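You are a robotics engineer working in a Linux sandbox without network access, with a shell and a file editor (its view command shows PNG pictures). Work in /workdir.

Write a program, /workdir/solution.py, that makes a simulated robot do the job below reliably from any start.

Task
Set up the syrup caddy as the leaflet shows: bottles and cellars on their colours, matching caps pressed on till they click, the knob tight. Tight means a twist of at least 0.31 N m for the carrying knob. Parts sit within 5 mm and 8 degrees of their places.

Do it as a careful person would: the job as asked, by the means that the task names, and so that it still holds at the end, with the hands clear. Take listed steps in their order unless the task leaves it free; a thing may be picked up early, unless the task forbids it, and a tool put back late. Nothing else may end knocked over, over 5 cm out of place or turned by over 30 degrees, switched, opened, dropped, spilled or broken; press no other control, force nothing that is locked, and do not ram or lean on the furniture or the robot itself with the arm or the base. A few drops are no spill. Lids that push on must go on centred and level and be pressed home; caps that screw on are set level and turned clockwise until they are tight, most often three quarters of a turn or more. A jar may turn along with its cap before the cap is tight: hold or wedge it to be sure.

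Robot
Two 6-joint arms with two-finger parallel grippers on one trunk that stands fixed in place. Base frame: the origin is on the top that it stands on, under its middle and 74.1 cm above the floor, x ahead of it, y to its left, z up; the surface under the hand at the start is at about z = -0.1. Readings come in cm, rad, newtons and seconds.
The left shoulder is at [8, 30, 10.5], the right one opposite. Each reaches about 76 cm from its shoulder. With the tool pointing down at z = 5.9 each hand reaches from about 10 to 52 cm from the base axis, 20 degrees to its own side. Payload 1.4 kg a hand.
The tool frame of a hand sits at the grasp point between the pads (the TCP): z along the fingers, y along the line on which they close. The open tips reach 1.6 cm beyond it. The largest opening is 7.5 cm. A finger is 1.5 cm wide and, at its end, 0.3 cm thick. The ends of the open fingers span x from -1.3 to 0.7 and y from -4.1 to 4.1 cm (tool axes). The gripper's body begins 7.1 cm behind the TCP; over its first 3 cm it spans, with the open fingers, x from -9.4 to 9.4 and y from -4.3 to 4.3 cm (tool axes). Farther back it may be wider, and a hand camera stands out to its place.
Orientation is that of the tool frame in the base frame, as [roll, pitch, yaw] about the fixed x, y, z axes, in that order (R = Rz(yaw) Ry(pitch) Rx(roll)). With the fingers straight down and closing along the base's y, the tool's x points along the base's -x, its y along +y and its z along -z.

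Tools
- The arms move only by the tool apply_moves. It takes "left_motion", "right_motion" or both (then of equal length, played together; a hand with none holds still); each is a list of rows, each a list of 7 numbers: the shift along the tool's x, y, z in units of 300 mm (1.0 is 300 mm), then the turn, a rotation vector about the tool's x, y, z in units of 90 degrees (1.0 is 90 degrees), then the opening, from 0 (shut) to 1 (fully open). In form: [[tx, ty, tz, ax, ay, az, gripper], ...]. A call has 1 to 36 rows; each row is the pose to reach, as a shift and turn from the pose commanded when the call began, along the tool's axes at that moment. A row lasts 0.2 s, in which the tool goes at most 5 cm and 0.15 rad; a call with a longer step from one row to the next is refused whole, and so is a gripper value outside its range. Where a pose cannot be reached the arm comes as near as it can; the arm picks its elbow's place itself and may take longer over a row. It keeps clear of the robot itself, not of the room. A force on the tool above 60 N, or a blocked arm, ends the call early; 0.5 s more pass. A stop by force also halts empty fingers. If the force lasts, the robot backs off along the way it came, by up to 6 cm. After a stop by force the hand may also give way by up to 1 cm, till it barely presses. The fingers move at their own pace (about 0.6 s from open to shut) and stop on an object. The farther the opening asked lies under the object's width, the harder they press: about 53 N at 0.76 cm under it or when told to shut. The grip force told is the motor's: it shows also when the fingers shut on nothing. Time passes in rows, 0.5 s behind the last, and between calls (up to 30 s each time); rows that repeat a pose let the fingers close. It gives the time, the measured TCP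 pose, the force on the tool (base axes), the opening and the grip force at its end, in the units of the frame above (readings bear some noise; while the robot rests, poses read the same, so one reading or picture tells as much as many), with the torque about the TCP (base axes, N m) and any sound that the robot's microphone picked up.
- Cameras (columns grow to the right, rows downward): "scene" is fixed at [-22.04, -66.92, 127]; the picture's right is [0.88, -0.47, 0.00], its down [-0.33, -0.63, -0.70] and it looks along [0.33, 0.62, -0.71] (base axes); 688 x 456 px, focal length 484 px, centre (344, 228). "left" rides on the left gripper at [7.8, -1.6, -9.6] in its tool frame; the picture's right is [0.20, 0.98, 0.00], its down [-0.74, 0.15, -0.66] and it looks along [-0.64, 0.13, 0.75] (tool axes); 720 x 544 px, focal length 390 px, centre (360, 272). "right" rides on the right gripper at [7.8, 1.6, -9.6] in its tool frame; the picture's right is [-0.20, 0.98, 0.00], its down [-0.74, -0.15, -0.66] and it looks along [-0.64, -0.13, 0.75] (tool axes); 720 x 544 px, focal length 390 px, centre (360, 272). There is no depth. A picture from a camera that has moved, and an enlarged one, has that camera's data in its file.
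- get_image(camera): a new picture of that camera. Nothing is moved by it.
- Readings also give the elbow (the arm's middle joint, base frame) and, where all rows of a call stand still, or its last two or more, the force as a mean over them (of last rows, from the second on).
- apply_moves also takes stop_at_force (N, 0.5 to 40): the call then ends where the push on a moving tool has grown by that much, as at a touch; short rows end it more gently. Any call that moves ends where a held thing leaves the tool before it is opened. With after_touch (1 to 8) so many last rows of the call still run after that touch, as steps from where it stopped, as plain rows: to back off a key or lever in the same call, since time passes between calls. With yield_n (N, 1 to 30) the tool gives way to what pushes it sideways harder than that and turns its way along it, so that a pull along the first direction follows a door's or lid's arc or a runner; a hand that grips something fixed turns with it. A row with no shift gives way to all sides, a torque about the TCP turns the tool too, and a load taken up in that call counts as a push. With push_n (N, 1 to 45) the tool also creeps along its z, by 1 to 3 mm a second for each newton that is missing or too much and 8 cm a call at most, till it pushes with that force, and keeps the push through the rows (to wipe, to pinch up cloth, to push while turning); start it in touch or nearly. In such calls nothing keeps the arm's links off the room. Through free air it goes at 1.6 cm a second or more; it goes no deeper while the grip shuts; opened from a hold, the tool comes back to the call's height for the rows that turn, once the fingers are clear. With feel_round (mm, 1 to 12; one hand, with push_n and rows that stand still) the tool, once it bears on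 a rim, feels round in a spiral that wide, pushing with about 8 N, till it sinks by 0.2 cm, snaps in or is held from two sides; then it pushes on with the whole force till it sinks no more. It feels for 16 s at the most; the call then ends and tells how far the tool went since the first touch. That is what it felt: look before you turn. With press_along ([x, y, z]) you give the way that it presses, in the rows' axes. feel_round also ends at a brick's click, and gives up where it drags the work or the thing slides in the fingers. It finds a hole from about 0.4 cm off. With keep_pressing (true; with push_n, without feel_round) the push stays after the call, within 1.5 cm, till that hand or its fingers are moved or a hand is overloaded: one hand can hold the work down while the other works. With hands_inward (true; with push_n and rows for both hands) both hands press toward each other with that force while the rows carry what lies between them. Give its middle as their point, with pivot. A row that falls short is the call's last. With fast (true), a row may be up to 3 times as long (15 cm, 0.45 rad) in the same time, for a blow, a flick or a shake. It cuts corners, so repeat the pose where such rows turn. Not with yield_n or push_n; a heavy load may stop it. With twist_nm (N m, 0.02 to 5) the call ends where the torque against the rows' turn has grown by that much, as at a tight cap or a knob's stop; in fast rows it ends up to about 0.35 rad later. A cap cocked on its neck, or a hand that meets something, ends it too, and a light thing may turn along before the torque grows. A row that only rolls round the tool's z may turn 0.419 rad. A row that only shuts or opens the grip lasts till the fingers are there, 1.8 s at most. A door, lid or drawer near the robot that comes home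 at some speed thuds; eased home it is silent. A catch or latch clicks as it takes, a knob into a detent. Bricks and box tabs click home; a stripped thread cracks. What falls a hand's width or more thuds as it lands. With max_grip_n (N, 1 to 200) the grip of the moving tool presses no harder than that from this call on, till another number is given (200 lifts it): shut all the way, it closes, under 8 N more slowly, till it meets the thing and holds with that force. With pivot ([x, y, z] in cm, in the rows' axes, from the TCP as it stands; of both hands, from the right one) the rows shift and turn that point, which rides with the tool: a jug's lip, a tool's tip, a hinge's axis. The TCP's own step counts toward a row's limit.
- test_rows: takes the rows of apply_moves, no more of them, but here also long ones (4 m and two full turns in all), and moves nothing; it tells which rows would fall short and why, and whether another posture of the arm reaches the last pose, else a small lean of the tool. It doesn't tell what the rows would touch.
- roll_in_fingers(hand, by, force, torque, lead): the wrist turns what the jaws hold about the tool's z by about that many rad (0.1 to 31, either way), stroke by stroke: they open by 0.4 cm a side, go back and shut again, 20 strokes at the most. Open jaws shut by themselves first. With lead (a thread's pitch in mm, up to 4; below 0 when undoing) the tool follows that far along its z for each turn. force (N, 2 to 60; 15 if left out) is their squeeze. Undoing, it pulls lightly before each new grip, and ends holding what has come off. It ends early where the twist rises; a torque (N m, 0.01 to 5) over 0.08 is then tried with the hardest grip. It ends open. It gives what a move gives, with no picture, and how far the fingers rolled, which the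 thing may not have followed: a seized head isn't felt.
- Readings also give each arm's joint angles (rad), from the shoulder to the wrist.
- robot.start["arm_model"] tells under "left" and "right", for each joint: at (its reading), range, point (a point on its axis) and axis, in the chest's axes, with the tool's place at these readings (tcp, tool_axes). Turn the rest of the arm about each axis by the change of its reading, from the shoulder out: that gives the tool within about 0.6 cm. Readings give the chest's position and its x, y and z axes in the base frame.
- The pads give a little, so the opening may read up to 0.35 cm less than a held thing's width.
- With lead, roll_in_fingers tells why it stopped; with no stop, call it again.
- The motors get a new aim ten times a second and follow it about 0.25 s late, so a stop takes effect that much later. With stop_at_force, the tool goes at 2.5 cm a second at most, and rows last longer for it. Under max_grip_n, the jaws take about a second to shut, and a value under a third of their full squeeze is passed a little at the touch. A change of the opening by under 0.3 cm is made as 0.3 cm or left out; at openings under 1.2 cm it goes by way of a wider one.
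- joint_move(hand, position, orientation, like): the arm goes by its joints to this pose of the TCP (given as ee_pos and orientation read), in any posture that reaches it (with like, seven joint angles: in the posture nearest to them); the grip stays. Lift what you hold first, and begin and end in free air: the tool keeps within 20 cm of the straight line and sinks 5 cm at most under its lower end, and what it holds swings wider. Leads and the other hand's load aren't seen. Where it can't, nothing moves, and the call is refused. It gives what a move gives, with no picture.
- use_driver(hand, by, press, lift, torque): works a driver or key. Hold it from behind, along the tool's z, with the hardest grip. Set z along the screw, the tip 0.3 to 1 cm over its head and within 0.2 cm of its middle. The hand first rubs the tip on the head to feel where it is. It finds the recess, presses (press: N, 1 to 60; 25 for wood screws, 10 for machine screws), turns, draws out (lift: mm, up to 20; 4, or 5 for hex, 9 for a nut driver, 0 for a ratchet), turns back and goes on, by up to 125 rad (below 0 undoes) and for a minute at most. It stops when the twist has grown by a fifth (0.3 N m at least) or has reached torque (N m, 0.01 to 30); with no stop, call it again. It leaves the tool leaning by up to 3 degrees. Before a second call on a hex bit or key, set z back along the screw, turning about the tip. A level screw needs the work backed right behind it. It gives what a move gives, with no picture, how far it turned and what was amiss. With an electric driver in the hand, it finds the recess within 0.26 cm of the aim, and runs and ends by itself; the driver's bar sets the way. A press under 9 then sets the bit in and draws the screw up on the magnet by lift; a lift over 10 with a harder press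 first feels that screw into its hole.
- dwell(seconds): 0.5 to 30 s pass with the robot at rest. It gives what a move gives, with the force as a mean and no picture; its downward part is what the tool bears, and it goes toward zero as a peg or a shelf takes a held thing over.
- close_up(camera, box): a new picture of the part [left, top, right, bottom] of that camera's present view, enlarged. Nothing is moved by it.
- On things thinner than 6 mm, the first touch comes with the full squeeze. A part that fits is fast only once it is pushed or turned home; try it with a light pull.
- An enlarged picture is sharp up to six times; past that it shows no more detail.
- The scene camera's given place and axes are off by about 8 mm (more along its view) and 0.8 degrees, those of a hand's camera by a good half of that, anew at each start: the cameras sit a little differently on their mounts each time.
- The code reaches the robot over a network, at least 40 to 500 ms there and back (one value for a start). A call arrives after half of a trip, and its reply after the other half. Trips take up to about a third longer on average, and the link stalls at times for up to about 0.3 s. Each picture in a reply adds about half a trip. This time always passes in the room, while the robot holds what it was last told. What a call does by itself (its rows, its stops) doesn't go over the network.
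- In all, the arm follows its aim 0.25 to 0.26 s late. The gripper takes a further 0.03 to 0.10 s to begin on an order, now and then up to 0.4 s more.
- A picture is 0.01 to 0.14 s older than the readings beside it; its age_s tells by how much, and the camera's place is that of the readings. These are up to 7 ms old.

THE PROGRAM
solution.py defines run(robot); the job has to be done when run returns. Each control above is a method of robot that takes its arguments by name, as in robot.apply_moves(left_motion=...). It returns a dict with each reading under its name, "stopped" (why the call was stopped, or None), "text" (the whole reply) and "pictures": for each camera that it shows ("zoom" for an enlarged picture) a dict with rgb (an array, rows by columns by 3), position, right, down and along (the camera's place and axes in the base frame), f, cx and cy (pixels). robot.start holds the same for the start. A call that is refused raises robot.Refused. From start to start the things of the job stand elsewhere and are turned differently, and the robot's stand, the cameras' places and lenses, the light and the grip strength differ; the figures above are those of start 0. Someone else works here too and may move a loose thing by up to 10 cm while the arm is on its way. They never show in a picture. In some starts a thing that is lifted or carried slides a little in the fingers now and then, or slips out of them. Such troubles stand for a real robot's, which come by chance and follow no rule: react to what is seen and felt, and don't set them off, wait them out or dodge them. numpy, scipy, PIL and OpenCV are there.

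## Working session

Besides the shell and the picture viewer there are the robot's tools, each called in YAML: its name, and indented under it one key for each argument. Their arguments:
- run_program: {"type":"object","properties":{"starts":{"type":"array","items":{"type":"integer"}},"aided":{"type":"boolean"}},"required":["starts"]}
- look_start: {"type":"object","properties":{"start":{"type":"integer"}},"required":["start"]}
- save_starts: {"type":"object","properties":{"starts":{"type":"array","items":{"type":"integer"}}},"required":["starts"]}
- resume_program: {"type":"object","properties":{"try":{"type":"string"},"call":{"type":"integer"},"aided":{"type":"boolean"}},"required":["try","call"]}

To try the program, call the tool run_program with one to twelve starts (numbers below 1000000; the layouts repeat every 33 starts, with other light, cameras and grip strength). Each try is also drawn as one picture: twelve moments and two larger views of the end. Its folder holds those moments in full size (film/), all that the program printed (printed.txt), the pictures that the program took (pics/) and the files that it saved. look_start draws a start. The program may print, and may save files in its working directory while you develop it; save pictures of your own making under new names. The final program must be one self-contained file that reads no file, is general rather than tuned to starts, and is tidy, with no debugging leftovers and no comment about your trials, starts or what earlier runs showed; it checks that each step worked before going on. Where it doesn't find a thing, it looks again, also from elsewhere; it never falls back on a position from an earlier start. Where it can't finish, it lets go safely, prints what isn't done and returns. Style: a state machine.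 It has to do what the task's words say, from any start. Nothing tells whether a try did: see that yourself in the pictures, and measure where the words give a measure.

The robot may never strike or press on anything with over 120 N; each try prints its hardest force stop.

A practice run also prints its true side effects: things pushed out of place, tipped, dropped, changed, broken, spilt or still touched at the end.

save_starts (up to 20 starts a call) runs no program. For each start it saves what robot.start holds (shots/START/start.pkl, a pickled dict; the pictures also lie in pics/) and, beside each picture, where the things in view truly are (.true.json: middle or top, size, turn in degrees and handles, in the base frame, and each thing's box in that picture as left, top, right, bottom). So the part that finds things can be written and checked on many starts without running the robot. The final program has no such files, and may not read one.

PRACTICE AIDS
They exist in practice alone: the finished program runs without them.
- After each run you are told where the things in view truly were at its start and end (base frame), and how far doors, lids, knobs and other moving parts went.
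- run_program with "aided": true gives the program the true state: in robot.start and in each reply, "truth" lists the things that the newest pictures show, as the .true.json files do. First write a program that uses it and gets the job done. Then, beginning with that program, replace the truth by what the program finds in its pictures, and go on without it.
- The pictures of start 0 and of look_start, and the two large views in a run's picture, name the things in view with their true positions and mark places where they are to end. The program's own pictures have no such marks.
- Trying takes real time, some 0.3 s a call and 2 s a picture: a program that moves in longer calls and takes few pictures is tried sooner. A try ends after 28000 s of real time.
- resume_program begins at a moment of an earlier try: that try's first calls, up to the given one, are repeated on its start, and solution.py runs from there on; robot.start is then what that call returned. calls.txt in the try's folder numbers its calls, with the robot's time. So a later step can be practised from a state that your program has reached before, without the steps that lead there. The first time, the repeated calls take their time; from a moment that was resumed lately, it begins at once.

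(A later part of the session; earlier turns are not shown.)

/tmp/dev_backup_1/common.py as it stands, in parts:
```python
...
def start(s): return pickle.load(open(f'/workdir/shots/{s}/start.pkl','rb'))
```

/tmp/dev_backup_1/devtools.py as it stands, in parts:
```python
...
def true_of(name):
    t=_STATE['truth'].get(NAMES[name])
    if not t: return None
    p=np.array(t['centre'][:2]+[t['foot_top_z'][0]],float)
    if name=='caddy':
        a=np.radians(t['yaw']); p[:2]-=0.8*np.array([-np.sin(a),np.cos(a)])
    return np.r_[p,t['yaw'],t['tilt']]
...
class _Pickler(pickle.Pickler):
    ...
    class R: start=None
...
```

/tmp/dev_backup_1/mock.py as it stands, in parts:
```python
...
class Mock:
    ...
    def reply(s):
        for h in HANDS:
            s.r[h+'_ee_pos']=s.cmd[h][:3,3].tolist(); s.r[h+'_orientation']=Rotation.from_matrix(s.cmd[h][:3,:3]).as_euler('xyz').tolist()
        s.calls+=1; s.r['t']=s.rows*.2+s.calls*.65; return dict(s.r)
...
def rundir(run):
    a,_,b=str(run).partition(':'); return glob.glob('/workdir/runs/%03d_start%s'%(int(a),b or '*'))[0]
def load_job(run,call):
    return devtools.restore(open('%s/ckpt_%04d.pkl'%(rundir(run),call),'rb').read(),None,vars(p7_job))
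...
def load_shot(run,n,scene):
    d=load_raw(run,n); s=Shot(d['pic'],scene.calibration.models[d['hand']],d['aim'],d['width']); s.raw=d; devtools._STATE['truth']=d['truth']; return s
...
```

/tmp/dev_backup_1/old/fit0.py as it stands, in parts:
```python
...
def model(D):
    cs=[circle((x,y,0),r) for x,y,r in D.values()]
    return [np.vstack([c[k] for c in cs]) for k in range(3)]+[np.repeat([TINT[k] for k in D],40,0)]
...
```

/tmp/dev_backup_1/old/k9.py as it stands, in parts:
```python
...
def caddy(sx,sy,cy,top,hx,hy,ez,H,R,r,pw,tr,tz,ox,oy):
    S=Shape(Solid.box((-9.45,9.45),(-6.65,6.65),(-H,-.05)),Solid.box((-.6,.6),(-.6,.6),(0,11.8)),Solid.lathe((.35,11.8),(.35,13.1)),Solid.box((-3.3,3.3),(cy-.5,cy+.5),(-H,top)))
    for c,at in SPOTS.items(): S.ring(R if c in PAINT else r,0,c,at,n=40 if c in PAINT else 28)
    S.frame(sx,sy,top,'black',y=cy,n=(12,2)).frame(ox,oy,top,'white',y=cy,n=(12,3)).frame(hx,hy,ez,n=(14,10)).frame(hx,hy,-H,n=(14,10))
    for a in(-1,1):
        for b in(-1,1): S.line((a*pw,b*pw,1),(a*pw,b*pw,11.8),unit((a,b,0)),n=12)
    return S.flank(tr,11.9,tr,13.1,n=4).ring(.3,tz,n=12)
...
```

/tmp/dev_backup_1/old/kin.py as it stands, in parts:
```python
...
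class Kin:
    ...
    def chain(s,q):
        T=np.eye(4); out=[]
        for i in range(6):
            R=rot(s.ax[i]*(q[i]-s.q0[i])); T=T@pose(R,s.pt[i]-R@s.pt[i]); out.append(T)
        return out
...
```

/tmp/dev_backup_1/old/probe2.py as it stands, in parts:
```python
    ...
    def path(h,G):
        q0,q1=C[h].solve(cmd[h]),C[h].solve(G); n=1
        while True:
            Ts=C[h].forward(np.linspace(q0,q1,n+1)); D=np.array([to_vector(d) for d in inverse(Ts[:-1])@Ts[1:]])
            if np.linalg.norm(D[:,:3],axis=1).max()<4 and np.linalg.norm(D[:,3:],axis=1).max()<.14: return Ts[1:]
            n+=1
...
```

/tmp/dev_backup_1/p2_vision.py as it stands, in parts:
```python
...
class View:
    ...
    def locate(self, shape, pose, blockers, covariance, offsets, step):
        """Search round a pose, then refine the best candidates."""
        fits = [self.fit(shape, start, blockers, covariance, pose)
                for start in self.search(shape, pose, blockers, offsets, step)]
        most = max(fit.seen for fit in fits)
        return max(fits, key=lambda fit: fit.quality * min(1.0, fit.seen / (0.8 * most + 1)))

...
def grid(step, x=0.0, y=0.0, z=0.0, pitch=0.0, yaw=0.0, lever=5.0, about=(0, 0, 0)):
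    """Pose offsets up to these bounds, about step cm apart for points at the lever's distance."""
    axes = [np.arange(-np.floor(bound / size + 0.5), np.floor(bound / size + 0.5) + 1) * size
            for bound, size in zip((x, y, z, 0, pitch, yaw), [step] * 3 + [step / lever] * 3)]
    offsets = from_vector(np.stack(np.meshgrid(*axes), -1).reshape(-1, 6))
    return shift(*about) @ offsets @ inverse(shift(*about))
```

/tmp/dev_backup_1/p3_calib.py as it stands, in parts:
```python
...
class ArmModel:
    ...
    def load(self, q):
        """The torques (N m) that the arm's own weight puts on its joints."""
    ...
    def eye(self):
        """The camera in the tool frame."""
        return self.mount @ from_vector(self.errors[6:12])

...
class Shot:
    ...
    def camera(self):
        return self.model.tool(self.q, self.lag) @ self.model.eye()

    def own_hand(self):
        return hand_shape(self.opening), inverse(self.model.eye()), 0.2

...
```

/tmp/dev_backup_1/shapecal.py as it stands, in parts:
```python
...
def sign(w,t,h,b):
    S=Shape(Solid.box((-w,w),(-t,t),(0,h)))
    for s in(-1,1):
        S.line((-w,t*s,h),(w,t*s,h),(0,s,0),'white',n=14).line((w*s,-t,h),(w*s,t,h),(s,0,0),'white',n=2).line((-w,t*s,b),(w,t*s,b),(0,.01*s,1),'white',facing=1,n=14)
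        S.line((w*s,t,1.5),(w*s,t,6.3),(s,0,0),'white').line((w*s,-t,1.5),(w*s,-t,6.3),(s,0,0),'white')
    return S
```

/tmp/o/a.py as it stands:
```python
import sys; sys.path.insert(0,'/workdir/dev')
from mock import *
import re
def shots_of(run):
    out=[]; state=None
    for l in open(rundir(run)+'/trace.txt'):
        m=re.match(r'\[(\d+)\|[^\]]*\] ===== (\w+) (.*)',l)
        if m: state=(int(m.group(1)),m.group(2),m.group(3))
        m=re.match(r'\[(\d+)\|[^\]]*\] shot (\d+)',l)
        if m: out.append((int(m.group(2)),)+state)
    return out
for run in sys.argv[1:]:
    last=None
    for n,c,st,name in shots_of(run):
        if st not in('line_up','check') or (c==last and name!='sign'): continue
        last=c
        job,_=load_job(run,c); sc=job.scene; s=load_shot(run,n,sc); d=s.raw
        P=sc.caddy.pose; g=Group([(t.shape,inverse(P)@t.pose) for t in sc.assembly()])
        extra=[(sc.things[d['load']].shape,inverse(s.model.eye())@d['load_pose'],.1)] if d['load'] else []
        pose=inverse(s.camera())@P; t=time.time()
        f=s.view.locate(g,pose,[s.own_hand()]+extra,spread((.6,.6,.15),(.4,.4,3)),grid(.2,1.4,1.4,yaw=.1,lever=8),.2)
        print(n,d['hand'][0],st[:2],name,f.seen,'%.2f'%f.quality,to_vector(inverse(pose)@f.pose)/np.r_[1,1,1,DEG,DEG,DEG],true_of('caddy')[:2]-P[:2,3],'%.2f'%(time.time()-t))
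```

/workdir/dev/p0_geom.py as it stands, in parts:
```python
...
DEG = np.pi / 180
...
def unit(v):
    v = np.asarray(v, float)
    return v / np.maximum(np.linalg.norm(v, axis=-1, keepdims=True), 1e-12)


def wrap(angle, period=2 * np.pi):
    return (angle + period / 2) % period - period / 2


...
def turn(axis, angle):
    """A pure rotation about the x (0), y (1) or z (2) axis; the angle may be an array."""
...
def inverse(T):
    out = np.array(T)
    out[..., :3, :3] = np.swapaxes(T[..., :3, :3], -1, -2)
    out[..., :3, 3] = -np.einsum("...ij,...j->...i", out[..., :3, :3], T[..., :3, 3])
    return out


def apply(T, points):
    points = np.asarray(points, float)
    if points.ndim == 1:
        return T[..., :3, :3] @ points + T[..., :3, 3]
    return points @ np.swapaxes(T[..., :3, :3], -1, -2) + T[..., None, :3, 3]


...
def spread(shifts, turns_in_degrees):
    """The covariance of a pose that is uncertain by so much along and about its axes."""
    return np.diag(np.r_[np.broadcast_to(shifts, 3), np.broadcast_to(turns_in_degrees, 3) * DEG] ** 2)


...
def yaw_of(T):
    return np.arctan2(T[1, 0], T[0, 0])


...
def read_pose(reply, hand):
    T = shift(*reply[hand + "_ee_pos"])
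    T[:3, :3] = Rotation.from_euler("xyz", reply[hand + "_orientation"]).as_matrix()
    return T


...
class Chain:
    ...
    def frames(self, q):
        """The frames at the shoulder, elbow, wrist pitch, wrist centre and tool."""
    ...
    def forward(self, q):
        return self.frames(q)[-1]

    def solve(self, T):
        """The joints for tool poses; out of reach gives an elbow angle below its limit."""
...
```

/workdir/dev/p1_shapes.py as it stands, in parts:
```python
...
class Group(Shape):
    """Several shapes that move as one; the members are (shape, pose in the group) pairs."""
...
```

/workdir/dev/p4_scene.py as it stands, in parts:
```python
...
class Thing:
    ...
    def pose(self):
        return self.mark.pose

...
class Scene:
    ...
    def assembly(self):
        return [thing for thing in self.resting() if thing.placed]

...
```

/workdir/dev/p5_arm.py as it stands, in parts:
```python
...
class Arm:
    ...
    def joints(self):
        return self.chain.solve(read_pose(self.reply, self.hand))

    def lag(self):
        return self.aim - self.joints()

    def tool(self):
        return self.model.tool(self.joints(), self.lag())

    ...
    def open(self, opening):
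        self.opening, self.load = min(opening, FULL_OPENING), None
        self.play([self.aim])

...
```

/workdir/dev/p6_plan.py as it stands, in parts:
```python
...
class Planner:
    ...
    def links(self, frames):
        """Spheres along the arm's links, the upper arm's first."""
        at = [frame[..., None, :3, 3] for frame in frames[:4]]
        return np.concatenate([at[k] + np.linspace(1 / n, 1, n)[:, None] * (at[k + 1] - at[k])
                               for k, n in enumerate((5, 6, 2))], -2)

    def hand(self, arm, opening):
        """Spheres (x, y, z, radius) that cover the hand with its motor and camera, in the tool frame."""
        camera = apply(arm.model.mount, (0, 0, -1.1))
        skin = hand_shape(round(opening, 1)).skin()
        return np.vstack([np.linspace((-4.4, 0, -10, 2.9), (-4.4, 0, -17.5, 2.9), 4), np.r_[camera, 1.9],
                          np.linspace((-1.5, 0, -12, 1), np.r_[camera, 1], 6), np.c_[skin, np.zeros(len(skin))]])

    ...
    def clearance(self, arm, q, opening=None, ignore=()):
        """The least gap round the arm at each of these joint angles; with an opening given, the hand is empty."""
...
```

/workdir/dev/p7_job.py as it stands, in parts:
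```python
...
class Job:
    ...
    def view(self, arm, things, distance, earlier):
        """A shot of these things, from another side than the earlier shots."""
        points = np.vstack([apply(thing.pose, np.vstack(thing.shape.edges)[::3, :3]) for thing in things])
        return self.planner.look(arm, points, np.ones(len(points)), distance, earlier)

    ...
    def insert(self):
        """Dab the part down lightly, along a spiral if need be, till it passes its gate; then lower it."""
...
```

```bash
cat > /tmp/o/b.py <<'E'
import sys; sys.path.insert(0,'/workdir/dev')
from mock import *
rows=[]
for run in ('20:15','20:6','20:14','20:18','20:8','20:9','20:3'):
  cs=sorted(int(f[-8:-4]) for f in glob.glob(rundir(run)+'/ckpt_*'))
  for c in cs[2:]:
    job,l=load_job(run,c)
    for a in job.arms:
        j=np.array(a.reply[a.hand+'_joint angles']); jq=np.r_[j[0],j[1],j[3],j[4],j[5]-np.pi/2,j[6]]
        if a.joints()[2]<41*DEG: print(run,c,l,a.hand,a.joints()/DEG,(jq-a.joints())/DEG,a.chain.forward(jq*[1,1,1,1,np.sign(jq[4]*a.joints()[4]),1])[:3,3]-read_pose(a.reply,a.hand)[:3,3],a.lag()/DEG)
job,l=load_job('20:15',538); print(job.arms[1].reply['text'])
E
cd /tmp/o; python b.py
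```

```text
20:15 63 line_up left [-61.11  55.49  25.54  77.6   -5.41 -15.33] [122.18   0.03   0.19  -0.08  10.92  30.75] [-2.8  91.82  0.1 ] [-0.22  0.96 -1.65  0.96 -0.31 -0.01]
20:15 88 insert right [52.3  40.99 34.18 82.76  8.36 26.01] [ 0.01 -0.2   0.43 -0.14 -0.04  0.01] [-0.05 -0.03 -0.04] [-0.25 -1.27  1.38 -1.19 -0.48 -0.27]
20:15 95 check right [51.9  39.28 37.   80.63  7.75 25.93] [ 0.01 -0.09  0.19 -0.13 -0.18 -0.15] [-0.04  0.03 -0.01] [-0.08  0.91 -1.33  0.82  0.11 -0.08]
20:15 96 pick right [51.9  39.28 37.   80.63  7.75 25.93] [ 0.01 -0.09  0.19 -0.13 -0.18 -0.15] [-0.04  0.03 -0.01] [-0.08  0.91 -1.33  0.82  0.11 -0.08]
20:15 148 insert right [51.75 35.71 38.49 78.32  3.52 10.95] [-0.07  0.1   0.02  0.01 -0.02  0.05] [ 0.05 -0.02 -0.09] [ 0.02  0.4  -0.55  0.19  0.    0.19]
20:15 165 line_up right [ 48.81  36.73  38.8   79.49 -11.91 -25.6 ] [ 0.01 -0.23  0.39 -0.19  0.   -0.02] [-0.03 -0.03  0.  ] [-0.01  0.62 -1.28  0.81 -0.48 -0.46]
20:15 462 check left [-41.66  43.55  38.01  84.74  -0.27   0.7 ] [83.26 -0.18  0.26 -0.11  0.45 -1.38] [-0.08 59.62  0.02] [ 0.03  0.1  -0.03  0.27  0.17  0.04]
20:15 463 pick left [-41.66  43.55  38.01  84.74  -0.27   0.7 ] [83.26 -0.18  0.26 -0.11  0.45 -1.38] [-0.08 59.62  0.02] [ 0.03  0.1  -0.03  0.27  0.17  0.04]
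20:15 538 insert right [ 41.49  55.36  28.71  77.33 -24.51 -55.41] [-0.   -0.19  0.28 -0.15 -0.01  0.  ] [-0.01 -0.01  0.04] [-0.05  0.08 -1.04  0.36 -0.24 -0.17]
20:15 570 recover right [ 41.07  50.81  38.84  70.97 -24.82 -55.7 ] [ 0.01 -0.1   0.24 -0.15  0.02  0.01] [-0.01 -0.   -0.02] [-0.1  -0.16  1.14 -1.15 -0.24 -0.11]
20:15 571 line_up right [ 41.03  53.52  29.56  77.21 -24.72 -55.94] [-0.01 -0.24  0.52 -0.32 -0.07  0.02] [-0.02  0.01 -0.02] [-0.08  0.57 -0.64  0.22 -0.34  0.11]
20:15 576 insert right [ 41.43  54.21  30.05  76.53 -24.34 -55.3 ] [-0.01 -0.13  0.14 -0.04 -0.05  0.01] [-0.02 -0.01  0.05] [-0.12  0.99 -2.5   1.24 -0.68 -0.4 ]
20:15 632 recover right [ 41.04  51.9   36.94  71.92 -24.64 -55.81] [-0.01 -0.11  0.18 -0.13 -0.04  0.  ] [0.   0.   0.01] [-0.02 -0.27  1.24 -1.15 -0.13 -0.22]
20:15 633 line_up right [ 40.86  56.05  24.31  80.09 -24.62 -56.21] [ 0.05 -0.07  0.1   0.01 -0.   -0.11] [-0.04  0.01  0.02] [ 0.14  0.18  0.28 -0.29 -0.15  0.16]
20:15 637 insert right [ 41.42  56.64  24.97  79.31 -24.34 -55.22] [ 0.01 -0.15  0.35 -0.13 -0.05  0.04] [-0.05 -0.01 -0.03] [ 0.09 -0.53  0.71 -0.57 -0.18 -0.07]
20:15 716 recover right [ 41.59  51.42  37.79  70.87 -24.47 -55.33] [ 0.01 -0.14  0.2  -0.17 -0.04  0.04] [-0.01  0.02  0.04] [-0.08  0.84 -0.55 -0.22 -0.24 -0.1 ]
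20:15 717 set_down right [ 41.43  54.81  27.5   77.75 -24.43 -55.76] [-0.    0.08 -0.    0.06  0.03  0.06] [-0.01 -0.03 -0.07] [ 0.07  2.36 -4.42  2.15 -0.28  0.32]
20:15 733 insert right [ 41.37  57.28  24.45  79.68 -24.16 -55.38] [ 0.06 -0.38  0.76 -0.49  0.05  0.09] [-0.03  0.04  0.  ] [ 0.07 -1.44  1.93 -1.42 -0.52  0.06]
20:15 785 release right [ 41.37  51.24  40.97  69.6  -24.63 -55.73] [ 0.05 -0.02  0.11 -0.1   0.    0.04] [-0.03  0.04 -0.03] [-0.07 -0.21  0.38 -1.15 -0.3   0.06]
20:15 787 check right [ 41.21  54.42  28.85  77.46 -24.64 -56.04] [-0.01 -0.33  0.65 -0.34  0.01  0.06] [-0.02 -0.03 -0.01] [ 0.07  0.81 -1.23  0.54 -0.29  0.35]
20:15 797 survey right [ 69.53  53.32  30.9   70.78  48.26 -76.07] [-0.03 -0.1   0.33 -0.19  0.05 -0.13] [ 0.03 -0.02 -0.05] [ 0.27  1.66 -2.55  1.62  0.31  0.37]
20:6 68 line_up left [-53.73  60.44  28.32  69.53   6.94  20.52] [107.42  -0.17   0.27  -0.21 -13.92 -41.15] [ 3.22 85.79  0.38] [ 0.03  1.13 -2.2   1.19  0.23  0.12]
20:6 93 insert right [51.69 47.89 25.63 85.71 22.41 45.69] [-0.01  0.01 -0.01  0.01  0.06  0.09] [ 0.02 -0.01 -0.  ] [-0.2  -0.99  1.   -0.84  0.15 -0.01]
20:6 100 check right [51.79 45.9  27.89 83.8  22.98 46.01] [ 0.01 -0.18  0.41 -0.32 -0.11  0.  ] [-0.01  0.05 -0.02] [-0.19  0.75 -1.28  0.7   0.01 -0.07]
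20:6 101 pick right [51.79 45.9  27.89 83.8  22.98 46.01] [ 0.01 -0.18  0.41 -0.32 -0.11  0.  ] [-0.01  0.05 -0.02] [-0.19  0.75 -1.28  0.7   0.01 -0.07]
20:6 147 line_up left [-55.68  59.49  28.65  62.5   42.31  55.04] [ 111.37   -0.02    0.06    0.01  -84.58 -110.05] [17.13 90.32  4.21] [-0.13  0.7  -1.23  0.52 -0.29 -0.15]
20:6 439 insert left [-40.74  52.74  26.48  86.25   0.11   3.86] [81.42  0.14 -0.18  0.15 -0.21 -7.64] [ 0.06 61.81 -0.04] [-0.21 -0.39 -0.07  1.58 -0.03 -0.21]
20:6 446 check left [-40.92  49.18  36.04  82.57   0.26   3.5 ] [81.83  0.1  -0.23  0.11 -0.54 -6.99] [ 0.12 60.75  0.03] [-0.    2.15 -4.15  2.37  0.01  0.12]
20:6 447 pick left [-40.92  49.18  36.04  82.57   0.26   3.5 ] [81.83  0.1  -0.23  0.11 -0.54 -6.99] [ 0.12 60.75  0.03] [-0.    2.15 -4.15  2.37  0.01  0.12]
20:6 553 check right [ 55.42  46.01  40.55  85.39  -6.65 -31.02] [-0.02  0.    0.07 -0.08  0.07  0.03] [ 0.04 -0.01 -0.03] [-0.14  0.42 -0.43  0.24  0.08 -0.05]
20:6 554 finish right [ 55.42  46.01  40.55  85.39  -6.65 -31.02] [-0.02  0.    0.07 -0.08  0.07  0.03] [ 0.04 -0.01 -0.03] [-0.14  0.42 -0.43  0.24  0.08 -0.05]
20:14 61 line_up left [-65.92  51.62  29.73  71.61  -2.47  -7.9 ] [131.81   0.18  -0.34   0.18   4.94  15.93] [-1.29 97.37  0.05] [-0.09 -0.12  0.11 -0.53 -0.11  0.03]
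20:14 66 insert left [-43.35  41.48  36.4   82.04 -13.56 -36.74] [86.73  0.   -0.01  0.06 27.15 73.53] [-5.7  68.2   1.17] [-0.14 -0.49  0.22 -0.41 -0.34 -0.2 ]
20:14 73 check left [-43.26  43.91  30.36  84.3  -13.47 -36.88] [86.58 -0.02  0.06 -0.02 26.94 73.78] [-5.67 69.02  1.14] [-0.16 -0.27  0.69  1.07  0.04 -0.22]
20:14 88 insert right [39.42 45.4  28.14 87.56  5.08  8.26] [ 0.   -0.08  0.16 -0.07 -0.09 -0.07] [-0.03  0.01 -0.  ] [-0.09 -0.05 -0.8   0.27 -0.01 -0.12]
20:14 95 check right [39.67 42.26 34.44 84.08  5.71  8.27] [ 0.04 -0.15  0.45 -0.26  0.09  0.04] [-0.01  0.   -0.07] [-0.08  0.57 -0.66  0.25 -0.36 -0.03]
20:14 96 pick right [39.67 42.26 34.44 84.08  5.71  8.27] [ 0.04 -0.15  0.45 -0.26  0.09  0.04] [-0.01  0.   -0.07] [-0.08  0.57 -0.66  0.25 -0.36 -0.03]
20:14 165 insert right [ 37.19  39.49  38.58  82.49  -9.41 -27.71] [-0.   -0.19  0.43 -0.27  0.02  0.04] [-0.01 -0.01 -0.04] [-0.19 -0.77  1.27 -1.1  -0.45 -0.22]
20:14 362 check right [ 37.02  38.12  39.52  81.3   -7.34 -22.94] [-0.   -0.14  0.3  -0.22  0.02 -0.04] [ 0.01 -0.   -0.02] [ 0.2   0.78 -1.67  1.1  -0.26  0.36]
20:14 363 pick right [ 37.02  38.12  39.52  81.3   -7.34 -22.94] [-0.   -0.14  0.3  -0.22  0.02 -0.04] [ 0.01 -0.   -0.02] [ 0.2   0.78 -1.67  1.1  -0.26  0.36]
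20:14 398 check left [-56.98  48.64  35.61  81.54 -33.81 -68.93] [113.99   0.17  -0.2    0.16  67.62 137.92] [-16.15  86.36   4.38] [-0.19  0.51 -0.69  0.61 -0.36 -0.05]
20:14 399 pick left [-56.98  48.64  35.61  81.54 -33.81 -68.93] [113.99   0.17  -0.2    0.16  67.62 137.92] [-16.15  86.36   4.38] [-0.19  0.51 -0.69  0.61 -0.36 -0.05]
20:14 425 line_up right [50.51 55.66 27.2  50.45 13.03  9.85] [-0.03 -0.26  0.59 -0.37 -0.01 -0.06] [ 0.02 -0.02 -0.02] [ 0.08  1.51 -3.12  1.55 -0.15  0.19]
20:14 482 recover left [-46.36  53.32  24.34  82.69  15.68  41.27] [ 92.77  -0.1    0.24  -0.19 -31.36 -82.58] [ 6.13 69.4   1.46] [-0.21 -0.01 -1.62  0.7  -0.09 -0.05]
20:14 483 survey left [-46.29  53.21  24.52  82.59  15.82  41.33] [ 92.58   0.02   0.06  -0.09 -31.62 -82.64] [ 6.19 69.28  1.46] [-0.29  0.11 -1.8   0.8  -0.24 -0.1 ]
20:14 496 insert left [-43.    45.41  38.45  77.79  15.51  43.36] [ 85.98  -0.03  -0.06  -0.1  -31.03 -86.67] [ 5.74 62.4   1.59] [-0.17 -0.12  0.36 -0.3  -0.35 -0.18]
20:14 518 check left [-42.91  48.84  27.89  83.69  15.19  43.25] [ 85.83   0.03  -0.22   0.13 -30.31 -86.45] [ 5.53 62.73  1.55] [-0.29  1.28 -2.22  2.21  0.19 -0.23]
20:14 519 pick left [-42.91  48.84  27.89  83.69  15.19  43.25] [ 85.83   0.03  -0.22   0.13 -30.31 -86.45] [ 5.53 62.73  1.55] [-0.29  1.28 -2.22  2.21  0.19 -0.23]
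20:14 553 insert left [-38.37  52.99  25.18  74.34   9.22  18.  ] [ 76.76   0.01   0.15  -0.14 -18.55 -35.99] [ 3.18 63.84  0.33] [-0.01 -0.53  0.2  -0.12 -0.32 -0.09]
20:14 567 check left [-38.11  49.82  31.89  70.53   9.14  18.19] [ 76.21   0.2   -0.26   0.18 -18.24 -36.41] [ 3.1  63.22  0.33] [-0.18  1.25 -2.19  1.11 -0.11 -0.09]
20:18 369 line_up right [40.73 48.65 30.81 86.88 -3.16 -3.16] [ 0.07  0.17 -0.33  0.09  0.07 -0.05] [0.02 0.06 0.01] [-0.02  0.37 -0.76  0.52 -0.15 -0.05]
20:18 391 line_up left [-33.36  50.33  31.47  75.61  33.99  58.85] [  66.77    0.37   -0.64    0.48  -68.01 -117.75] [ 8.87 51.72  3.85] [-0.11  1.26 -2.45  1.32  0.12 -0.05]
20:18 410 line_up right [37.43 49.42 27.26 73.58 -1.6   1.58] [-0.02  0.19 -0.38  0.21 -0.11 -0.09] [0.   0.01 0.  ] [-0.09  0.86 -1.94  1.08 -0.22 -0.17]
20:18 428 line_up left [-46.86  49.05  31.11  63.01   0.86  -1.8 ] [93.79 -0.06  0.18 -0.1  -1.65  3.69] [ 0.3  81.88 -0.03] [-0.15  0.75 -1.23  0.37 -0.06 -0.56]
20:18 512 line_up right [49.57 52.64 29.87 87.37 -2.63 -1.72] [ 0.05 -0.04  0.15 -0.05  0.01 -0.  ] [-0.04  0.01 -0.03] [-0.09  0.04  0.13  0.13  0.06  0.05]
20:8 66 line_up left [-54.35  60.44  27.84  68.38  -0.27  -3.36] [108.66   0.47  -0.96   0.55   0.45   6.69] [-0.07 89.3   0.02] [-0.19  0.45 -0.89  0.46 -0.06 -0.11]
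20:8 139 line_up left [-60.27  50.39  23.8   87.26   0.96  -2.03] [120.54   0.32  -0.6    0.35  -1.86   4.15] [ 0.46 83.12 -0.02] [-0.07  0.21 -0.23 -0.17 -0.2  -0.03]
20:8 163 insert right [ 47.21  39.1   39.2   72.43 -17.35 -28.92] [ 0.    0.09 -0.29  0.28 -0.06 -0.07] [-0.03 -0.02  0.04] [-0.24 -0.28 -0.62  0.08 -0.39 -0.4 ]
20:8 527 check left [-29.37  42.68  40.93  85.38   0.14  -2.42] [58.77  0.12 -0.25  0.1  -0.24  4.94] [ 0.05 43.39  0.01] [-0.04  0.62 -1.17  0.69 -0.12  0.17]
20:8 528 pick left [-29.37  42.68  40.93  85.38   0.14  -2.42] [58.77  0.12 -0.25  0.1  -0.24  4.94] [ 0.05 43.39  0.01] [-0.04  0.62 -1.17  0.69 -0.12  0.17]
20:8 567 insert right [61.86 51.94 36.19 65.6  20.69 39.62] [ 0.01 -0.03  0.02  0.01  0.01  0.08] [-0.02  0.01  0.02] [-0.09 -0.95  0.84 -0.63 -0.01 -0.1 ]
20:8 582 check right [61.79 53.33 30.02 69.59 20.81 39.54] [ 0.04  0.07 -0.23  0.19 -0.    0.06] [-0.04  0.01  0.04] [-0.18 -0.75  1.79 -0.99 -0.26 -0.24]
20:8 583 finish right [61.79 53.33 30.02 69.59 20.81 39.54] [ 0.04  0.07 -0.23  0.19 -0.    0.06] [-0.04  0.01  0.04] [-0.18 -0.75  1.79 -0.99 -0.26 -0.24]
20:9 139 line_up left [-60.71  57.52  29.44  62.1    0.56   0.79] [121.39   0.17  -0.45   0.18  -1.07  -1.47] [ 0.31 99.42  0.06] [-0.05  0.81 -1.77  0.9  -0.19 -0.15]
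t: 1025.4
left_ee_pos: [20.73, 42.13, 22.85]
left_orientation: [3.14, 0.435, -2.452]
left_force: [0.6, 0.1, 0.9]
left_ft_torque: [0.01, 0.02, 0.02]
left_gripper_width: 5.28
left_grasp_force: 0.1
left_joint angles: [-0.686, -0.438, 0.0, 1.749, 1.396, 1.574, 0.002]
left_elbow: [-1.11, 24.2, 34.4]
right_ee_pos: [43.13, 7.65, 10.41]
right_orientation: [-3.096, 0.529, -1.367]
right_force: [-2.5, -2.9, -1.2]
right_ft_torque: [-0.01, -0.02, -0.03]
right_gripper_width: 0.32
right_grasp_force: 31.8
right_joint angles: [0.724, 0.963, 0.0, 0.506, 1.347, 1.143, -0.967]
right_elbow: [23.69, -14.28, 25.6]
right joints allow a turn about the tool's z of: [0.0, -1.047]
chest position: [-0.01, 0.0, 10.48]
chest axes: [[1.0, 0.0, 0.0], [0.0, 1.0, 0.0], [0.0, 0.0, 1.0]]
```

View /workdir/runs/020_start15/film/08_1042s.png

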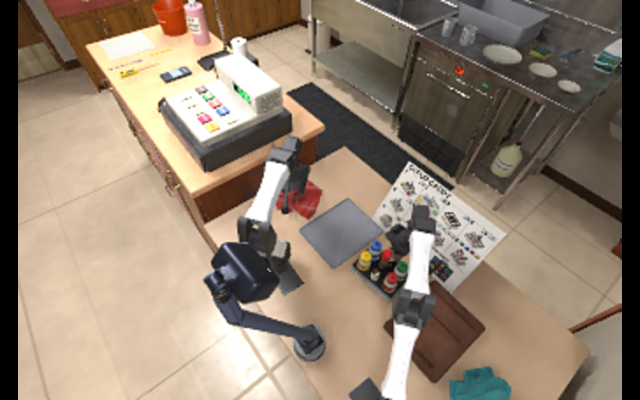

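```bash
cat > /tmp/o/b.py <<'E'
import sys; sys.path.insert(0,'/workdir/dev')
from mock import *
exec(open('/tmp/o/a.py').read().split('for run in')[0])
for run in sys.argv[1:]:
    last=None; print(run)
    for n,c,st,name in shots_of(run):
        if st!='line_up' or name==last or name=='guide plate': continue
        last=name
        job,_=load_job(run,c); sc=job.scene; s=load_shot(run,n+1,sc); d=s.raw
        if not d['load']: continue
        off=true_of('caddy')[:3]+(0,0,1.2)-sc.caddy.pose[:3,3]
        est=(s.model.tool(s.q,s.lag)@d['load_pose'])[:3,3]+off
        read=(s.model.chain.forward(s.q)@d['load_pose'])[:3,3]
        print(n,d['hand'][0],'%-14s'%name,np.round(s.q/DEG),'tcp model-read',(s.model.tool(s.q,s.lag)-s.model.chain.forward(s.q))[:3,3]+off,'true-model',true_of(name)[:3]-est)
E
cd /tmp/o; python b.py 20:15 20:6 20:8
```

```text
20:15
22 l short spacer   [-37.  17.  74.  71.  12.  33.] tcp model-read [ 0.02  0.43 -0.2 ] true-model [-0.01  0.03 -0.09]
30 l black cellar   [-29.  33.  66.  79.   0. -78.] tcp model-read [ 0.15  0.42 -0.06] true-model [ 0.01 -0.03 -0.14]
34 l white cellar   [-51.  21.  84.  75.  -0.  81.] tcp model-read [ 0.21  0.56 -0.19] true-model [-0.12  0.02  0.01]
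38 r long spacer    [52. 36. 38. 79.  4. 11.] tcp model-read [ 0.67 -1.21 -0.86] true-model [-0.03 -0.06  0.03]
42 r knob           [ 49.  36.  43.  77. -12. -26.] tcp model-read [ 0.69 -1.07 -0.8 ] true-model [-0.01 -0.07 -0.06]
47 l green bottle   [-41.  42.  48.  78.  -3. -13.] tcp model-read [ 0.16  0.49 -0.22] true-model [-0.04 -0.05 -0.06]
51 l blue bottle    [-26.  23.  78.  76.  -3. -58.] tcp model-read [ 0.03  0.24 -0.01] true-model [-0.02 -0.08 -0.02]
55 l red bottle     [-52.  32.  64.  83.   4.  95.] tcp model-read [ 0.14  0.52 -0.28] true-model [ 0.15  0.1  -0.04]
59 l yellow bottle  [-38. -11. 120.  37.  -2.  -2.] tcp model-read [-0.02  0.4  -0.36] true-model [-0.09  0.06 -0.08]
63 l green cap      [-42.  42.  43.  82.  -0.   1.] tcp model-read [ 0.05  0.36 -0.29] true-model [ 0.04  0.14 -0.14]
67 l blue cap       [-27.  21.  76.  79.  -8. -67.] tcp model-read [ 0.05  0.27 -0.12] true-model [-0.01 -0.05 -0.01]
71 l red cap        [-49.  36.  54.  82.   4.  31.] tcp model-read [ 0.15  0.46 -0.29] true-model [ 0.01  0.13 -0.06]
75 l yellow cap     [-37.   8.  93.  65.   1.   5.] tcp model-read [-0.    0.38 -0.19] true-model [-0.11  0.1  -0.07]
79 r sign           [ 42.  55.  29.  77. -25. -55.] tcp model-read [ 0.52 -1.07 -0.75] true-model [-0.7  -0.27 -0.13]
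20:6
23 l short spacer   [-36.  24.  65.  72.  -8. -22.] tcp model-read [-0.17  0.58 -0.34] true-model [ 0.15 -0.12 -0.3 ]
31 l black cellar   [-46.  20.  84.  74.   0. 103.] tcp model-read [-0.02  0.92 -0.38] true-model [ 0.07 -0.02  0.01]
35 l white cellar   [-32.  45.  46.  82.  -5. -40.] tcp model-read [-0.1   0.47 -0.22] true-model [ 0.05  0.07 -0.08]
39 l long spacer    [-44.   3.  93.  43. -27. -29.] tcp model-read [-0.07  0.44 -0.8 ] true-model [ 0.39 -0.04 -0.19]
43 r knob           [ 44.  35.  48.  67. -16. -25.] tcp model-read [-0.18 -0.24 -0.25] true-model [ 0.04 -0.04 -0.01]
47 l green bottle   [-27.  -3. 112.  38.  13.  22.] tcp model-read [-0.45  0.37 -0.42] true-model [ 0.18  0.36 -0.13]
51 l blue bottle    [-48.  34.  59.  79.   6.  56.] tcp model-read [-0.13  0.86 -0.44] true-model [ 0.14  0.19 -0.08]
55 l red bottle     [-24.  37.  58.  82.  -3. -40.] tcp model-read [-0.06  0.37 -0.05] true-model [-0.02 -0.03 -0.07]
59 l yellow bottle  [-41.  53.  26.  86.   0.   4.] tcp model-read [-0.09  0.71 -0.49] true-model [-0.2   0.23 -0.22]
63 l green cap      [-32.  18.  80.  72.   5.  35.] tcp model-read [-0.19  0.56 -0.18] true-model [-0.03  0.03 -0.13]
67 l blue cap       [-52.  27.  67.  82.  -3. 112.] tcp model-read [-0.01  0.94 -0.61] true-model [ 0.05 -0.06 -0.03]
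71 l red cap        [-25.  32.  60.  81.  -7. -49.] tcp model-read [-0.1   0.41 -0.16] true-model [-0.02  0.01  0.03]
75 l yellow cap     [-40.  39.  47.  74.   1.   3.] tcp model-read [-0.15  0.68 -0.54] true-model [-0.05 -0.01  0.  ]
79 r sign           [ 56.  45.  45.  82.  -6. -31.] tcp model-read [-0.16 -0.18 -0.04] true-model [-0.09 -0.02 -0.07]
20:8
23 l short spacer   [-30.  16.  76.  70.  13.  29.] tcp model-read [-0.18 -0.54  0.3 ] true-model [ 0.03  0.05 -0.01]
31 l black cellar   [-28.  15.  88.  67.  11.  40.] tcp model-read [ 0.04 -0.38  0.25] true-model [-0.04  0.11 -0.05]
35 l white cellar   [-36.  43.  50.  86.   1.  10.] tcp model-read [-0.08 -0.5  -0.07] true-model [ 0.1  -0.02  0.01]
39 l long spacer    [-30.  20.  63.  81.  11.  29.] tcp model-read [-0.04 -0.5   0.27] true-model [-0.12  0.06 -0.01]
43 r knob           [ 47.  39.  39.  72. -17. -29.] tcp model-read [ 0.13 -0.3  -0.71] true-model [-0.13 -0.06 -0.  ]
47 l green bottle   [-21.  31.  66.  85.  -7. -92.] tcp model-read [-0.4  -0.35  0.19] true-model [ 0.39 -0.   -0.02]
51 l blue bottle    [-44.   9.  97.  76.   1. 103.] tcp model-read [-0.14 -0.62  0.16] true-model [ 0.1  -0.    0.01]
55 l red bottle     [-30.  41.  43.  86. -10. -40.] tcp model-read [-0.11 -0.52  0.13] true-model [-0.01  0.04  0.05]
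59 l yellow bottle  [-45.  24.  77.  78.   8.  65.] tcp model-read [-0.12 -0.7  -0.01] true-model [-0.03  0.    0.01]
63 l green cap      [-23.  34.  59.  83.  -4. -33.] tcp model-read [ 0.04 -0.39  0.12] true-model [-0.07  0.05  0.02]
67 l blue cap       [-36.  13.  88.  74.  -3. -24.] tcp model-read [-0.13 -0.63  0.07] true-model [-0.09  0.07  0.03]
71 l red cap        [-30.  42.  43.  84.  -0.  -2.] tcp model-read [ 0.01 -0.49  0.14] true-model [-0.12  0.08 -0.05]
75 l yellow cap     [-44.  24.  73.  80.   9.  58.] tcp model-read [-0.17 -0.81  0.03] true-model [ 0.03  0.1  -0.1 ]
79 r sign           [62. 52. 37. 65. 21. 40.] tcp model-read [ 0.31 -0.5  -0.84] true-model [-0.07  0.05  0.  ]
```

```bash
cat > /tmp/o/b.py <<'E'
import sys; sys.path.insert(0,'/workdir/dev')
from mock import *
run='20:15'
job,_=load_job(run,526); sc=job.scene
S=[load_shot(run,n,sc) for n in (79,89,90,91,93,94,101)]
sift=cv2.SIFT_create(); F=[sift.detectAndCompute(cv2.cvtColor(s.view.rgb,cv2.COLOR_RGB2GRAY),None) for s in S]
pts=[]
for i,j in itertools.combinations(range(1,len(S)),2):
    for m,n in cv2.BFMatcher().knnMatch(F[i][1],F[j][1],k=2):
        if m.distance<.75*n.distance:
            A=np.zeros((3,3)); b=np.zeros(3); R=[]
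            for s,p in ((S[i],F[i][0][m.queryIdx].pt),(S[j],F[j][0][m.trainIdx].pt)):
                C=s.camera(); d=unit(C[:3,:3]@np.r_[(p-s.view.centre)/s.view.f,1]); P=np.eye(3)-np.outer(d,d); A+=P; b+=P@C[:3,3]; R.append((P,C[:3,3]))
            x=np.linalg.solve(A,b)
            if max(np.linalg.norm(P@(x-c)) for P,c in R)<.08 and 44<x[0]<70 and x[2]>.5: pts.append(x)
pts=np.array(pts); print(len(pts))
for _ in range(5):
    co=np.linalg.lstsq(np.c_[pts[:,1:],np.ones(len(pts))],pts[:,0],rcond=None)[0]; r=pts[:,0]-np.c_[pts[:,1:],np.ones(len(pts))]@co; pts=pts[np.abs(r)<max(2*r.std(),.2)]
print(co,len(pts),r.std(),pts.min(0),pts.max(0)); print(job.planner.walls)
arm=job.arms[1]; fr=arm.model.frames(S[0].q); loc=job.planner.hand(arm,.4); P=np.vstack([apply(fr[4],loc[:,:3]),job.planner.links(fr)]); rad=np.r_[loc[:,3],np.full(13,3.8)]
g=(np.c_[P[:,1:],np.ones(len(P))]@co-P[:,0])/np.sqrt(1+co[0]**2+co[1]**2)-rad; print(g.min(),P[g.argmin()],[f[:3,3] for f in fr],S[0].camera()[:3,3])
print(job.planner.clearance(arm,S[0].q,.4,[sc.things['sign']]))
E
cd /tmp/o; python b.py
```

```text
192
[-0.07  0.57 50.75] 164 0.11475859160186733 [50.58 -7.21  1.33] [59.93 15.95 16.73]
[[-0.94 -0.06  0.34 48.63]
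 [-0.94 -0.08  0.34 48.24]
 [-0.82 -0.47  0.34 57.22]
 [ 0.   -1.    0.   53.22]
 [ 0.    1.    0.   48.  ]]
10.046561115744659 [47.74  3.12 15.45] [array([  7.9 , -28.67,  10.43]), array([ 24.16, -14.41,  25.57]), array([41.96,  1.12, 34.4 ]), array([43.43,  2.33, 27.25]), array([42.77,  6.13, 10.49])] [43.79 -4.91 15.31]
-4.443831910169189
```

```bash
cat > /tmp/o/b.py <<'E'
import sys; sys.path.insert(0,'/workdir/dev')
from mock import *
exec(open('/tmp/o/a.py').read().split('for run in')[0])
for st0 in (0,3,5,6,8,9,10,14,15,18):
    run='20:%d'%st0
    for n,c,st,name in shots_of(run):
        if st not in('line_up','check'): continue
        d=pickle.load(open('%s/shot_%03d.pkl'%(rundir(run),n),'rb'))
        if d['aim'][2]>35*DEG or (st0==15 and n>80): continue
        job,_=load_job(run,c); sc=job.scene; s=load_shot(run,n,sc)
        P=sc.caddy.pose; g=Group([(t.shape,inverse(P)@t.pose) for t in sc.assembly()])
        pose=inverse(s.camera())@P
        extra=[(sc.things[d['load']].shape,inverse(s.model.eye())@d['load_pose'],.1)] if d['load'] else []
        f=s.view.locate(g,pose,[s.own_hand()]+extra,spread((.6,.6,.3),(.5,.5,1)),grid(.2,1.4,1.4,yaw=.1,lever=8),.2)
        cam=P@inverse(f.pose)
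        print(run,n,d['hand'][0],st[:2],name[:9],f.seen,'%.2f'%f.quality,np.round(s.q/DEG),'rad,tan,z',apply(turn(2,-s.q[0]),cam[:3,3]-s.camera()[:3,3]),s.model.errors[1:4]/DEG)
E
cd /tmp/o; python b.py
```

```text
20:5 24 r ch short spa 169 0.76 [ 69.  44.  32.  87.  -9. -19.] rad,tan,z [0.09 0.06 0.03] [ 0.04 -0.5  -0.06]
20:6 27 r li guide pla 69 1.01 [51. 43. 34. 80. 21. 42.] rad,tan,z [ 0.07  0.08 -0.07] [-0.01 -0.24  0.47]
20:6 28 r li guide pla 75 0.98 [52. 48. 25. 86. 22. 46.] rad,tan,z [-0.    0.08 -0.1 ] [-0.01 -0.24  0.47]
20:6 29 r ch guide pla 154 0.91 [52. 46. 28. 84. 23. 46.] rad,tan,z [-0.02 -0.    0.05] [-0.06 -0.32  0.57]
20:6 60 l li yellow bo 223 0.71 [-41.  53.  26.  86.   0.   4.] rad,tan,z [ 0.01  0.   -0.03] [ 0.74 -0.64  2.06]
20:6 61 l ch yellow bo 397 0.57 [-41.  49.  36.  83.   0.   4.] rad,tan,z [-0.01 -0.01  0.01] [ 0.73 -0.65  2.08]
20:8 81 r ch sign 606 0.54 [62. 53. 30. 70. 21. 40.] rad,tan,z [-0.03 -0.05  0.03] [ 0.26 -0.44  1.58]
20:14 24 l ch short spa 123 0.94 [-43.  44.  31.  84. -13. -37.] rad,tan,z [-0.24 -0.26 -0.16] [ 0.9  -0.07  2.33]
20:14 27 r li guide pla 23 0.97 [40. 43. 34. 85.  5.  9.] rad,tan,z [ 0.14  0.04 -0.07] [ 0.11 -0.25 -1.42]
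20:14 28 r li guide pla 21 1.06 [39. 45. 28. 88.  5.  8.] rad,tan,z [ 0.11  0.16 -0.05] [ 0.11 -0.25 -1.42]
20:14 29 r ch guide pla 200 0.94 [40. 42. 34. 84.  6.  8.] rad,tan,z [0.06 0.05 0.04] [ 0.11 -0.25 -1.42]
20:14 53 l ch blue bott 565 0.58 [-57.  49.  36.  81. -34. -69.] rad,tan,z [-0.04  0.04 -0.02] [ 0.97 -0.14  2.41]
20:14 67 l li blue cap 337 0.69 [-47.  50.  30.  80.  16.  41.] rad,tan,z [-0.17 -0.39 -0.25] [ 0.98 -0.06  2.37]
20:14 68 l li blue cap 352 0.30 [-46.  53.  25.  82.  16.  41.] rad,tan,z [-0.65 -0.67 -0.19] [ 0.98 -0.06  2.37]
20:14 74 l ch blue cap 376 0.77 [-43.  49.  28.  84.  15.  43.] rad,tan,z [-0.24 -0.32 -0.39] [ 0.98 -0.08  2.35]
20:14 80 l li yellow ca 317 0.17 [-38.  52.  27.  73.   9.  18.] rad,tan,z [-0.14  0.34  0.06] [0.96 0.01 2.32]
20:14 81 l li yellow ca 361 0.14 [-38.  53.  25.  74.   9.  18.] rad,tan,z [-0.99 -0.34 -0.08] [0.96 0.01 2.32]
20:14 82 l ch yellow ca 233 0.41 [-38.  50.  32.  70.   9.  18.] rad,tan,z [ 0.83  0.65 -0.01] [ 0.96 -0.06  2.37]
20:15 79 r li sign 443 0.55 [ 41.  55.  28.  78. -24. -56.] rad,tan,z [-0.74  0.17 -0.1 ] [-0.05 -0.31  3.93]
20:15 80 r li sign 410 0.44 [ 42.  55.  29.  77. -25. -55.] rad,tan,z [-0.77  0.33  0.04] [-0.05 -0.31  3.93]
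```

```bash
cat > /tmp/o/b.py <<'E'
import sys; sys.path.insert(0,'/workdir/dev')
from mock import *
exec(open('/tmp/o/a.py').read().split('for run in')[0])
data=[]
for st0 in (0,1,2,3,5,6,8,9,10,14,15,18):
    run='20:%d'%st0; S=shots_of(run)
    cs=[c for n,c,st,name in S if name=='knob']; 
    c=cs[0] if cs else sorted(int(f[-8:-4]) for f in glob.glob(rundir(run)+'/ckpt_*'))[-1]
    job,_=load_job(run,c); sc=job.scene
    off=true_of('caddy')[:3]+(0,0,1.2)-sc.caddy.pose[:3,3]; dyaw=wrap(true_of('caddy')[3]*DEG-yaw_of(sc.caddy.pose))/DEG
    s0=pickle.load(open(rundir(run)+'/start.pkl','rb'))
    for a in job.arms:
        q=a.chain.solve(read_pose(s0,a.hand)); e=a.model.errors
        print(run,a.hand[0],'off',off,'%.1f'%dyaw,'base',e[12:15]+off,'joints',e[:6]/DEG,'start err',(a.model.tool(q)-read_pose(s0,a.hand))[:3,3]+off)
        data.append((a.model,off))
    for n,c,st,name in S:
        d=pickle.load(open('%s/shot_%03d.pkl'%(rundir(run),n),'rb'))
        if d['aim'][2]>35*DEG or (st0==15 and n>80) or st not in('line_up','check'): continue
        s=load_shot(run,n,sc); ch=s.model.chain
        w=s.model.frames(s.q)[2][:3,3]+off; sh=ch.frames(s.q)[0][:3,3]
        print('      ',n,name,'reach over: %.2f'%(np.linalg.norm(w-sh)-ch.upper-ch.fore))
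E
cd /tmp/o; python b.py
```

```text
20:0 l off [-0.89 -0.11 -0.12] 0.0 base [-0.34  0.21  0.04] joints [ 0.03  0.26 -0.83 -0.9  -0.5  -3.36] start err [-0.13  0.11  0.06]
20:0 r off [-0.89 -0.11 -0.12] 0.0 base [-1.68 -0.48  0.25] joints [ 0.15  0.23 -0.18 -5.04 -0.71  1.82] start err [ 0.14  0.06 -0.07]
20:1 l off [ 2.02  0.02 -0.03] -0.4 base [ 2.39  0.08 -0.38] joints [ 0.22  0.34 -0.63  6.29  0.84  1.37] start err [-0.23  0.21  0.29]
20:1 r off [ 2.02  0.02 -0.03] -0.4 base [ 1.49 -0.17 -0.3 ] joints [-0.04  0.62 -0.28  3.08 -0.7   0.49] start err [-0.1   0.07  0.16]
20:2 l off [-0.31 -0.03 -0.74] 0.2 base [-0.59  0.06  0.17] joints [-0.04  0.75 -0.2  -2.26 -0.13  1.34] start err [0.01 0.14 0.  ]
20:2 r off [-0.31 -0.03 -0.74] 0.2 base [-0.07 -0.02 -0.  ] joints [ 0.02  0.19 -0.37 -0.61  0.11  1.13] start err [0.   0.08 0.04]
20:3 l off [ 0.35  0.07 -0.91] -0.2 base [ 0.51  0.38 -0.09] joints [-0.03  0.17 -0.8   1.89 -0.89 -4.76] start err [-0.18  0.23  0.24]
20:3 r off [ 0.35  0.07 -0.91] -0.2 base [ 0.11 -0.12 -0.45] joints [ 0.27 -0.16 -0.71  0.2   0.88  3.13] start err [ 0.    0.14 -0.05]
20:5 l off [ 0.55 -0.02 -0.83] -0.1 base [ 0.95 -0.03 -0.12] joints [-0.12  0.46 -0.38  1.7  -1.02 -1.73] start err [ 0.18 -0.77 -0.19]
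20:5 r off [ 0.55 -0.02 -0.83] -0.1 base [ 0.13  0.04 -0.04] joints [ 0.42  0.07 -0.52 -0.11  2.33  0.91] start err [ 0.1  -0.18 -0.02]
       24 short spacer reach over: -0.63
20:6 l off [ 0.64  0.32 -0.13] 0.5 base [ 1.03  0.48 -0.16] joints [ 0.    0.76 -0.77  2.29  1.19 -1.46] start err [-0.03 -0.04  0.26]
20:6 r off [ 0.64  0.32 -0.13] 0.5 base [ 0.1   0.15 -0.05] joints [ 0.26 -0.04 -0.33  0.56  2.1   2.31] start err [-0.26 -0.05  0.06]
       27 guide plate reach over: -0.74
       28 guide plate reach over: -0.20
       29 guide plate reach over: -0.35
       60 yellow bottle reach over: -0.08
       61 yellow bottle reach over: -0.73
20:8 l off [ 0.09  0.12 -0.29] -0.1 base [-0.49  0.06  0.26] joints [-0.13  0.79 -0.25 -2.21  0.09  0.93] start err [ 0.11 -0.05  0.15]
20:8 r off [ 0.09  0.12 -0.29] -0.1 base [ 0.69  0.27 -0.19] joints [-0.13  0.16 -0.19  1.41  0.47  0.26] start err [-0.23  0.03  0.08]
       81 sign reach over: -0.20
20:9 l off [ 0.48 -0.08 -1.01] -0.4 base [ 0.84  0.02 -0.23] joints [-0.02  0.02 -0.75  2.32 -0.43 -1.48] start err [-0.07  0.    0.12]
20:9 r off [ 0.48 -0.08 -1.01] -0.4 base [ 0.2  -0.06 -0.17] joints [ 0.17  0.24 -0.32 -0.28  0.65  1.15] start err [ 0.09 -0.01 -0.07]
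20:10 l off [ 0.01 -0.02 -0.94] 0.2 base [-0.93  0.05  0.16] joints [-0.15  0.48 -0.57 -2.83  0.15  2.35] start err [ 0.13  0.   -0.05]
20:10 r off [ 0.01 -0.02 -0.94] 0.2 base [ 1.06 -0.11 -0.15] joints [-0.11  0.04  0.37  1.86 -0.03  1.92] start err [-0.2  -0.04 -0.  ]
20:14 l off [ 0.62 -0.64 -0.87] -1.1 base [ 0.98 -0.48 -0.05] joints [ 0.44  0.98 -0.27  2.49 -1.41 -4.45] start err [-0.43  0.03  0.16]
20:14 r off [ 0.62 -0.64 -0.87] -1.1 base [ 0.03 -0.92  0.03] joints [-0.03  0.18 -0.46 -1.29 -3.28 -0.67] start err [0.44 0.01 0.12]
       24 short spacer reach over: 0.08
       27 guide plate reach over: -1.30
       28 guide plate reach over: -0.87
       29 guide plate reach over: -1.31
       53 blue bottle reach over: -0.29
       67 blue cap reach over: 0.20
       68 blue cap reach over: 0.46
       74 blue cap reach over: 0.31
       80 yellow cap reach over: 0.34
       81 yellow cap reach over: 0.45
       82 yellow cap reach over: 0.05
20:15 l off [ 1.17  0.29 -0.32] -0.3 base [ 0.77  0.33 -0.13] joints [ 0.05 -0.01 -0.51  1.24  0.66 -0.3 ] start err [0.17 0.13 0.11]
20:15 r off [ 1.17  0.29 -0.32] -0.3 base [ 1.63  0.32 -0.33] joints [-0.18 -0.04 -0.23  3.82 -0.06 -1.68] start err [-0.1   0.02  0.16]
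       79 sign reach over: 0.65
       80 sign reach over: 0.61
20:18 l off [ 1.1  -0.05 -0.24] -0.1 base [ 1.49 -0.   -0.01] joints [-0.08  0.5   0.08  2.85 -0.97 -0.59] start err [-0.19  0.07  0.34]
20:18 r off [ 1.1  -0.05 -0.24] -0.1 base [ 0.65  0.19 -0.4 ] joints [ 0.32  0.41 -0.94  1.08  1.51 -0.74] start err [ 0.05 -0.   -0.12]
```

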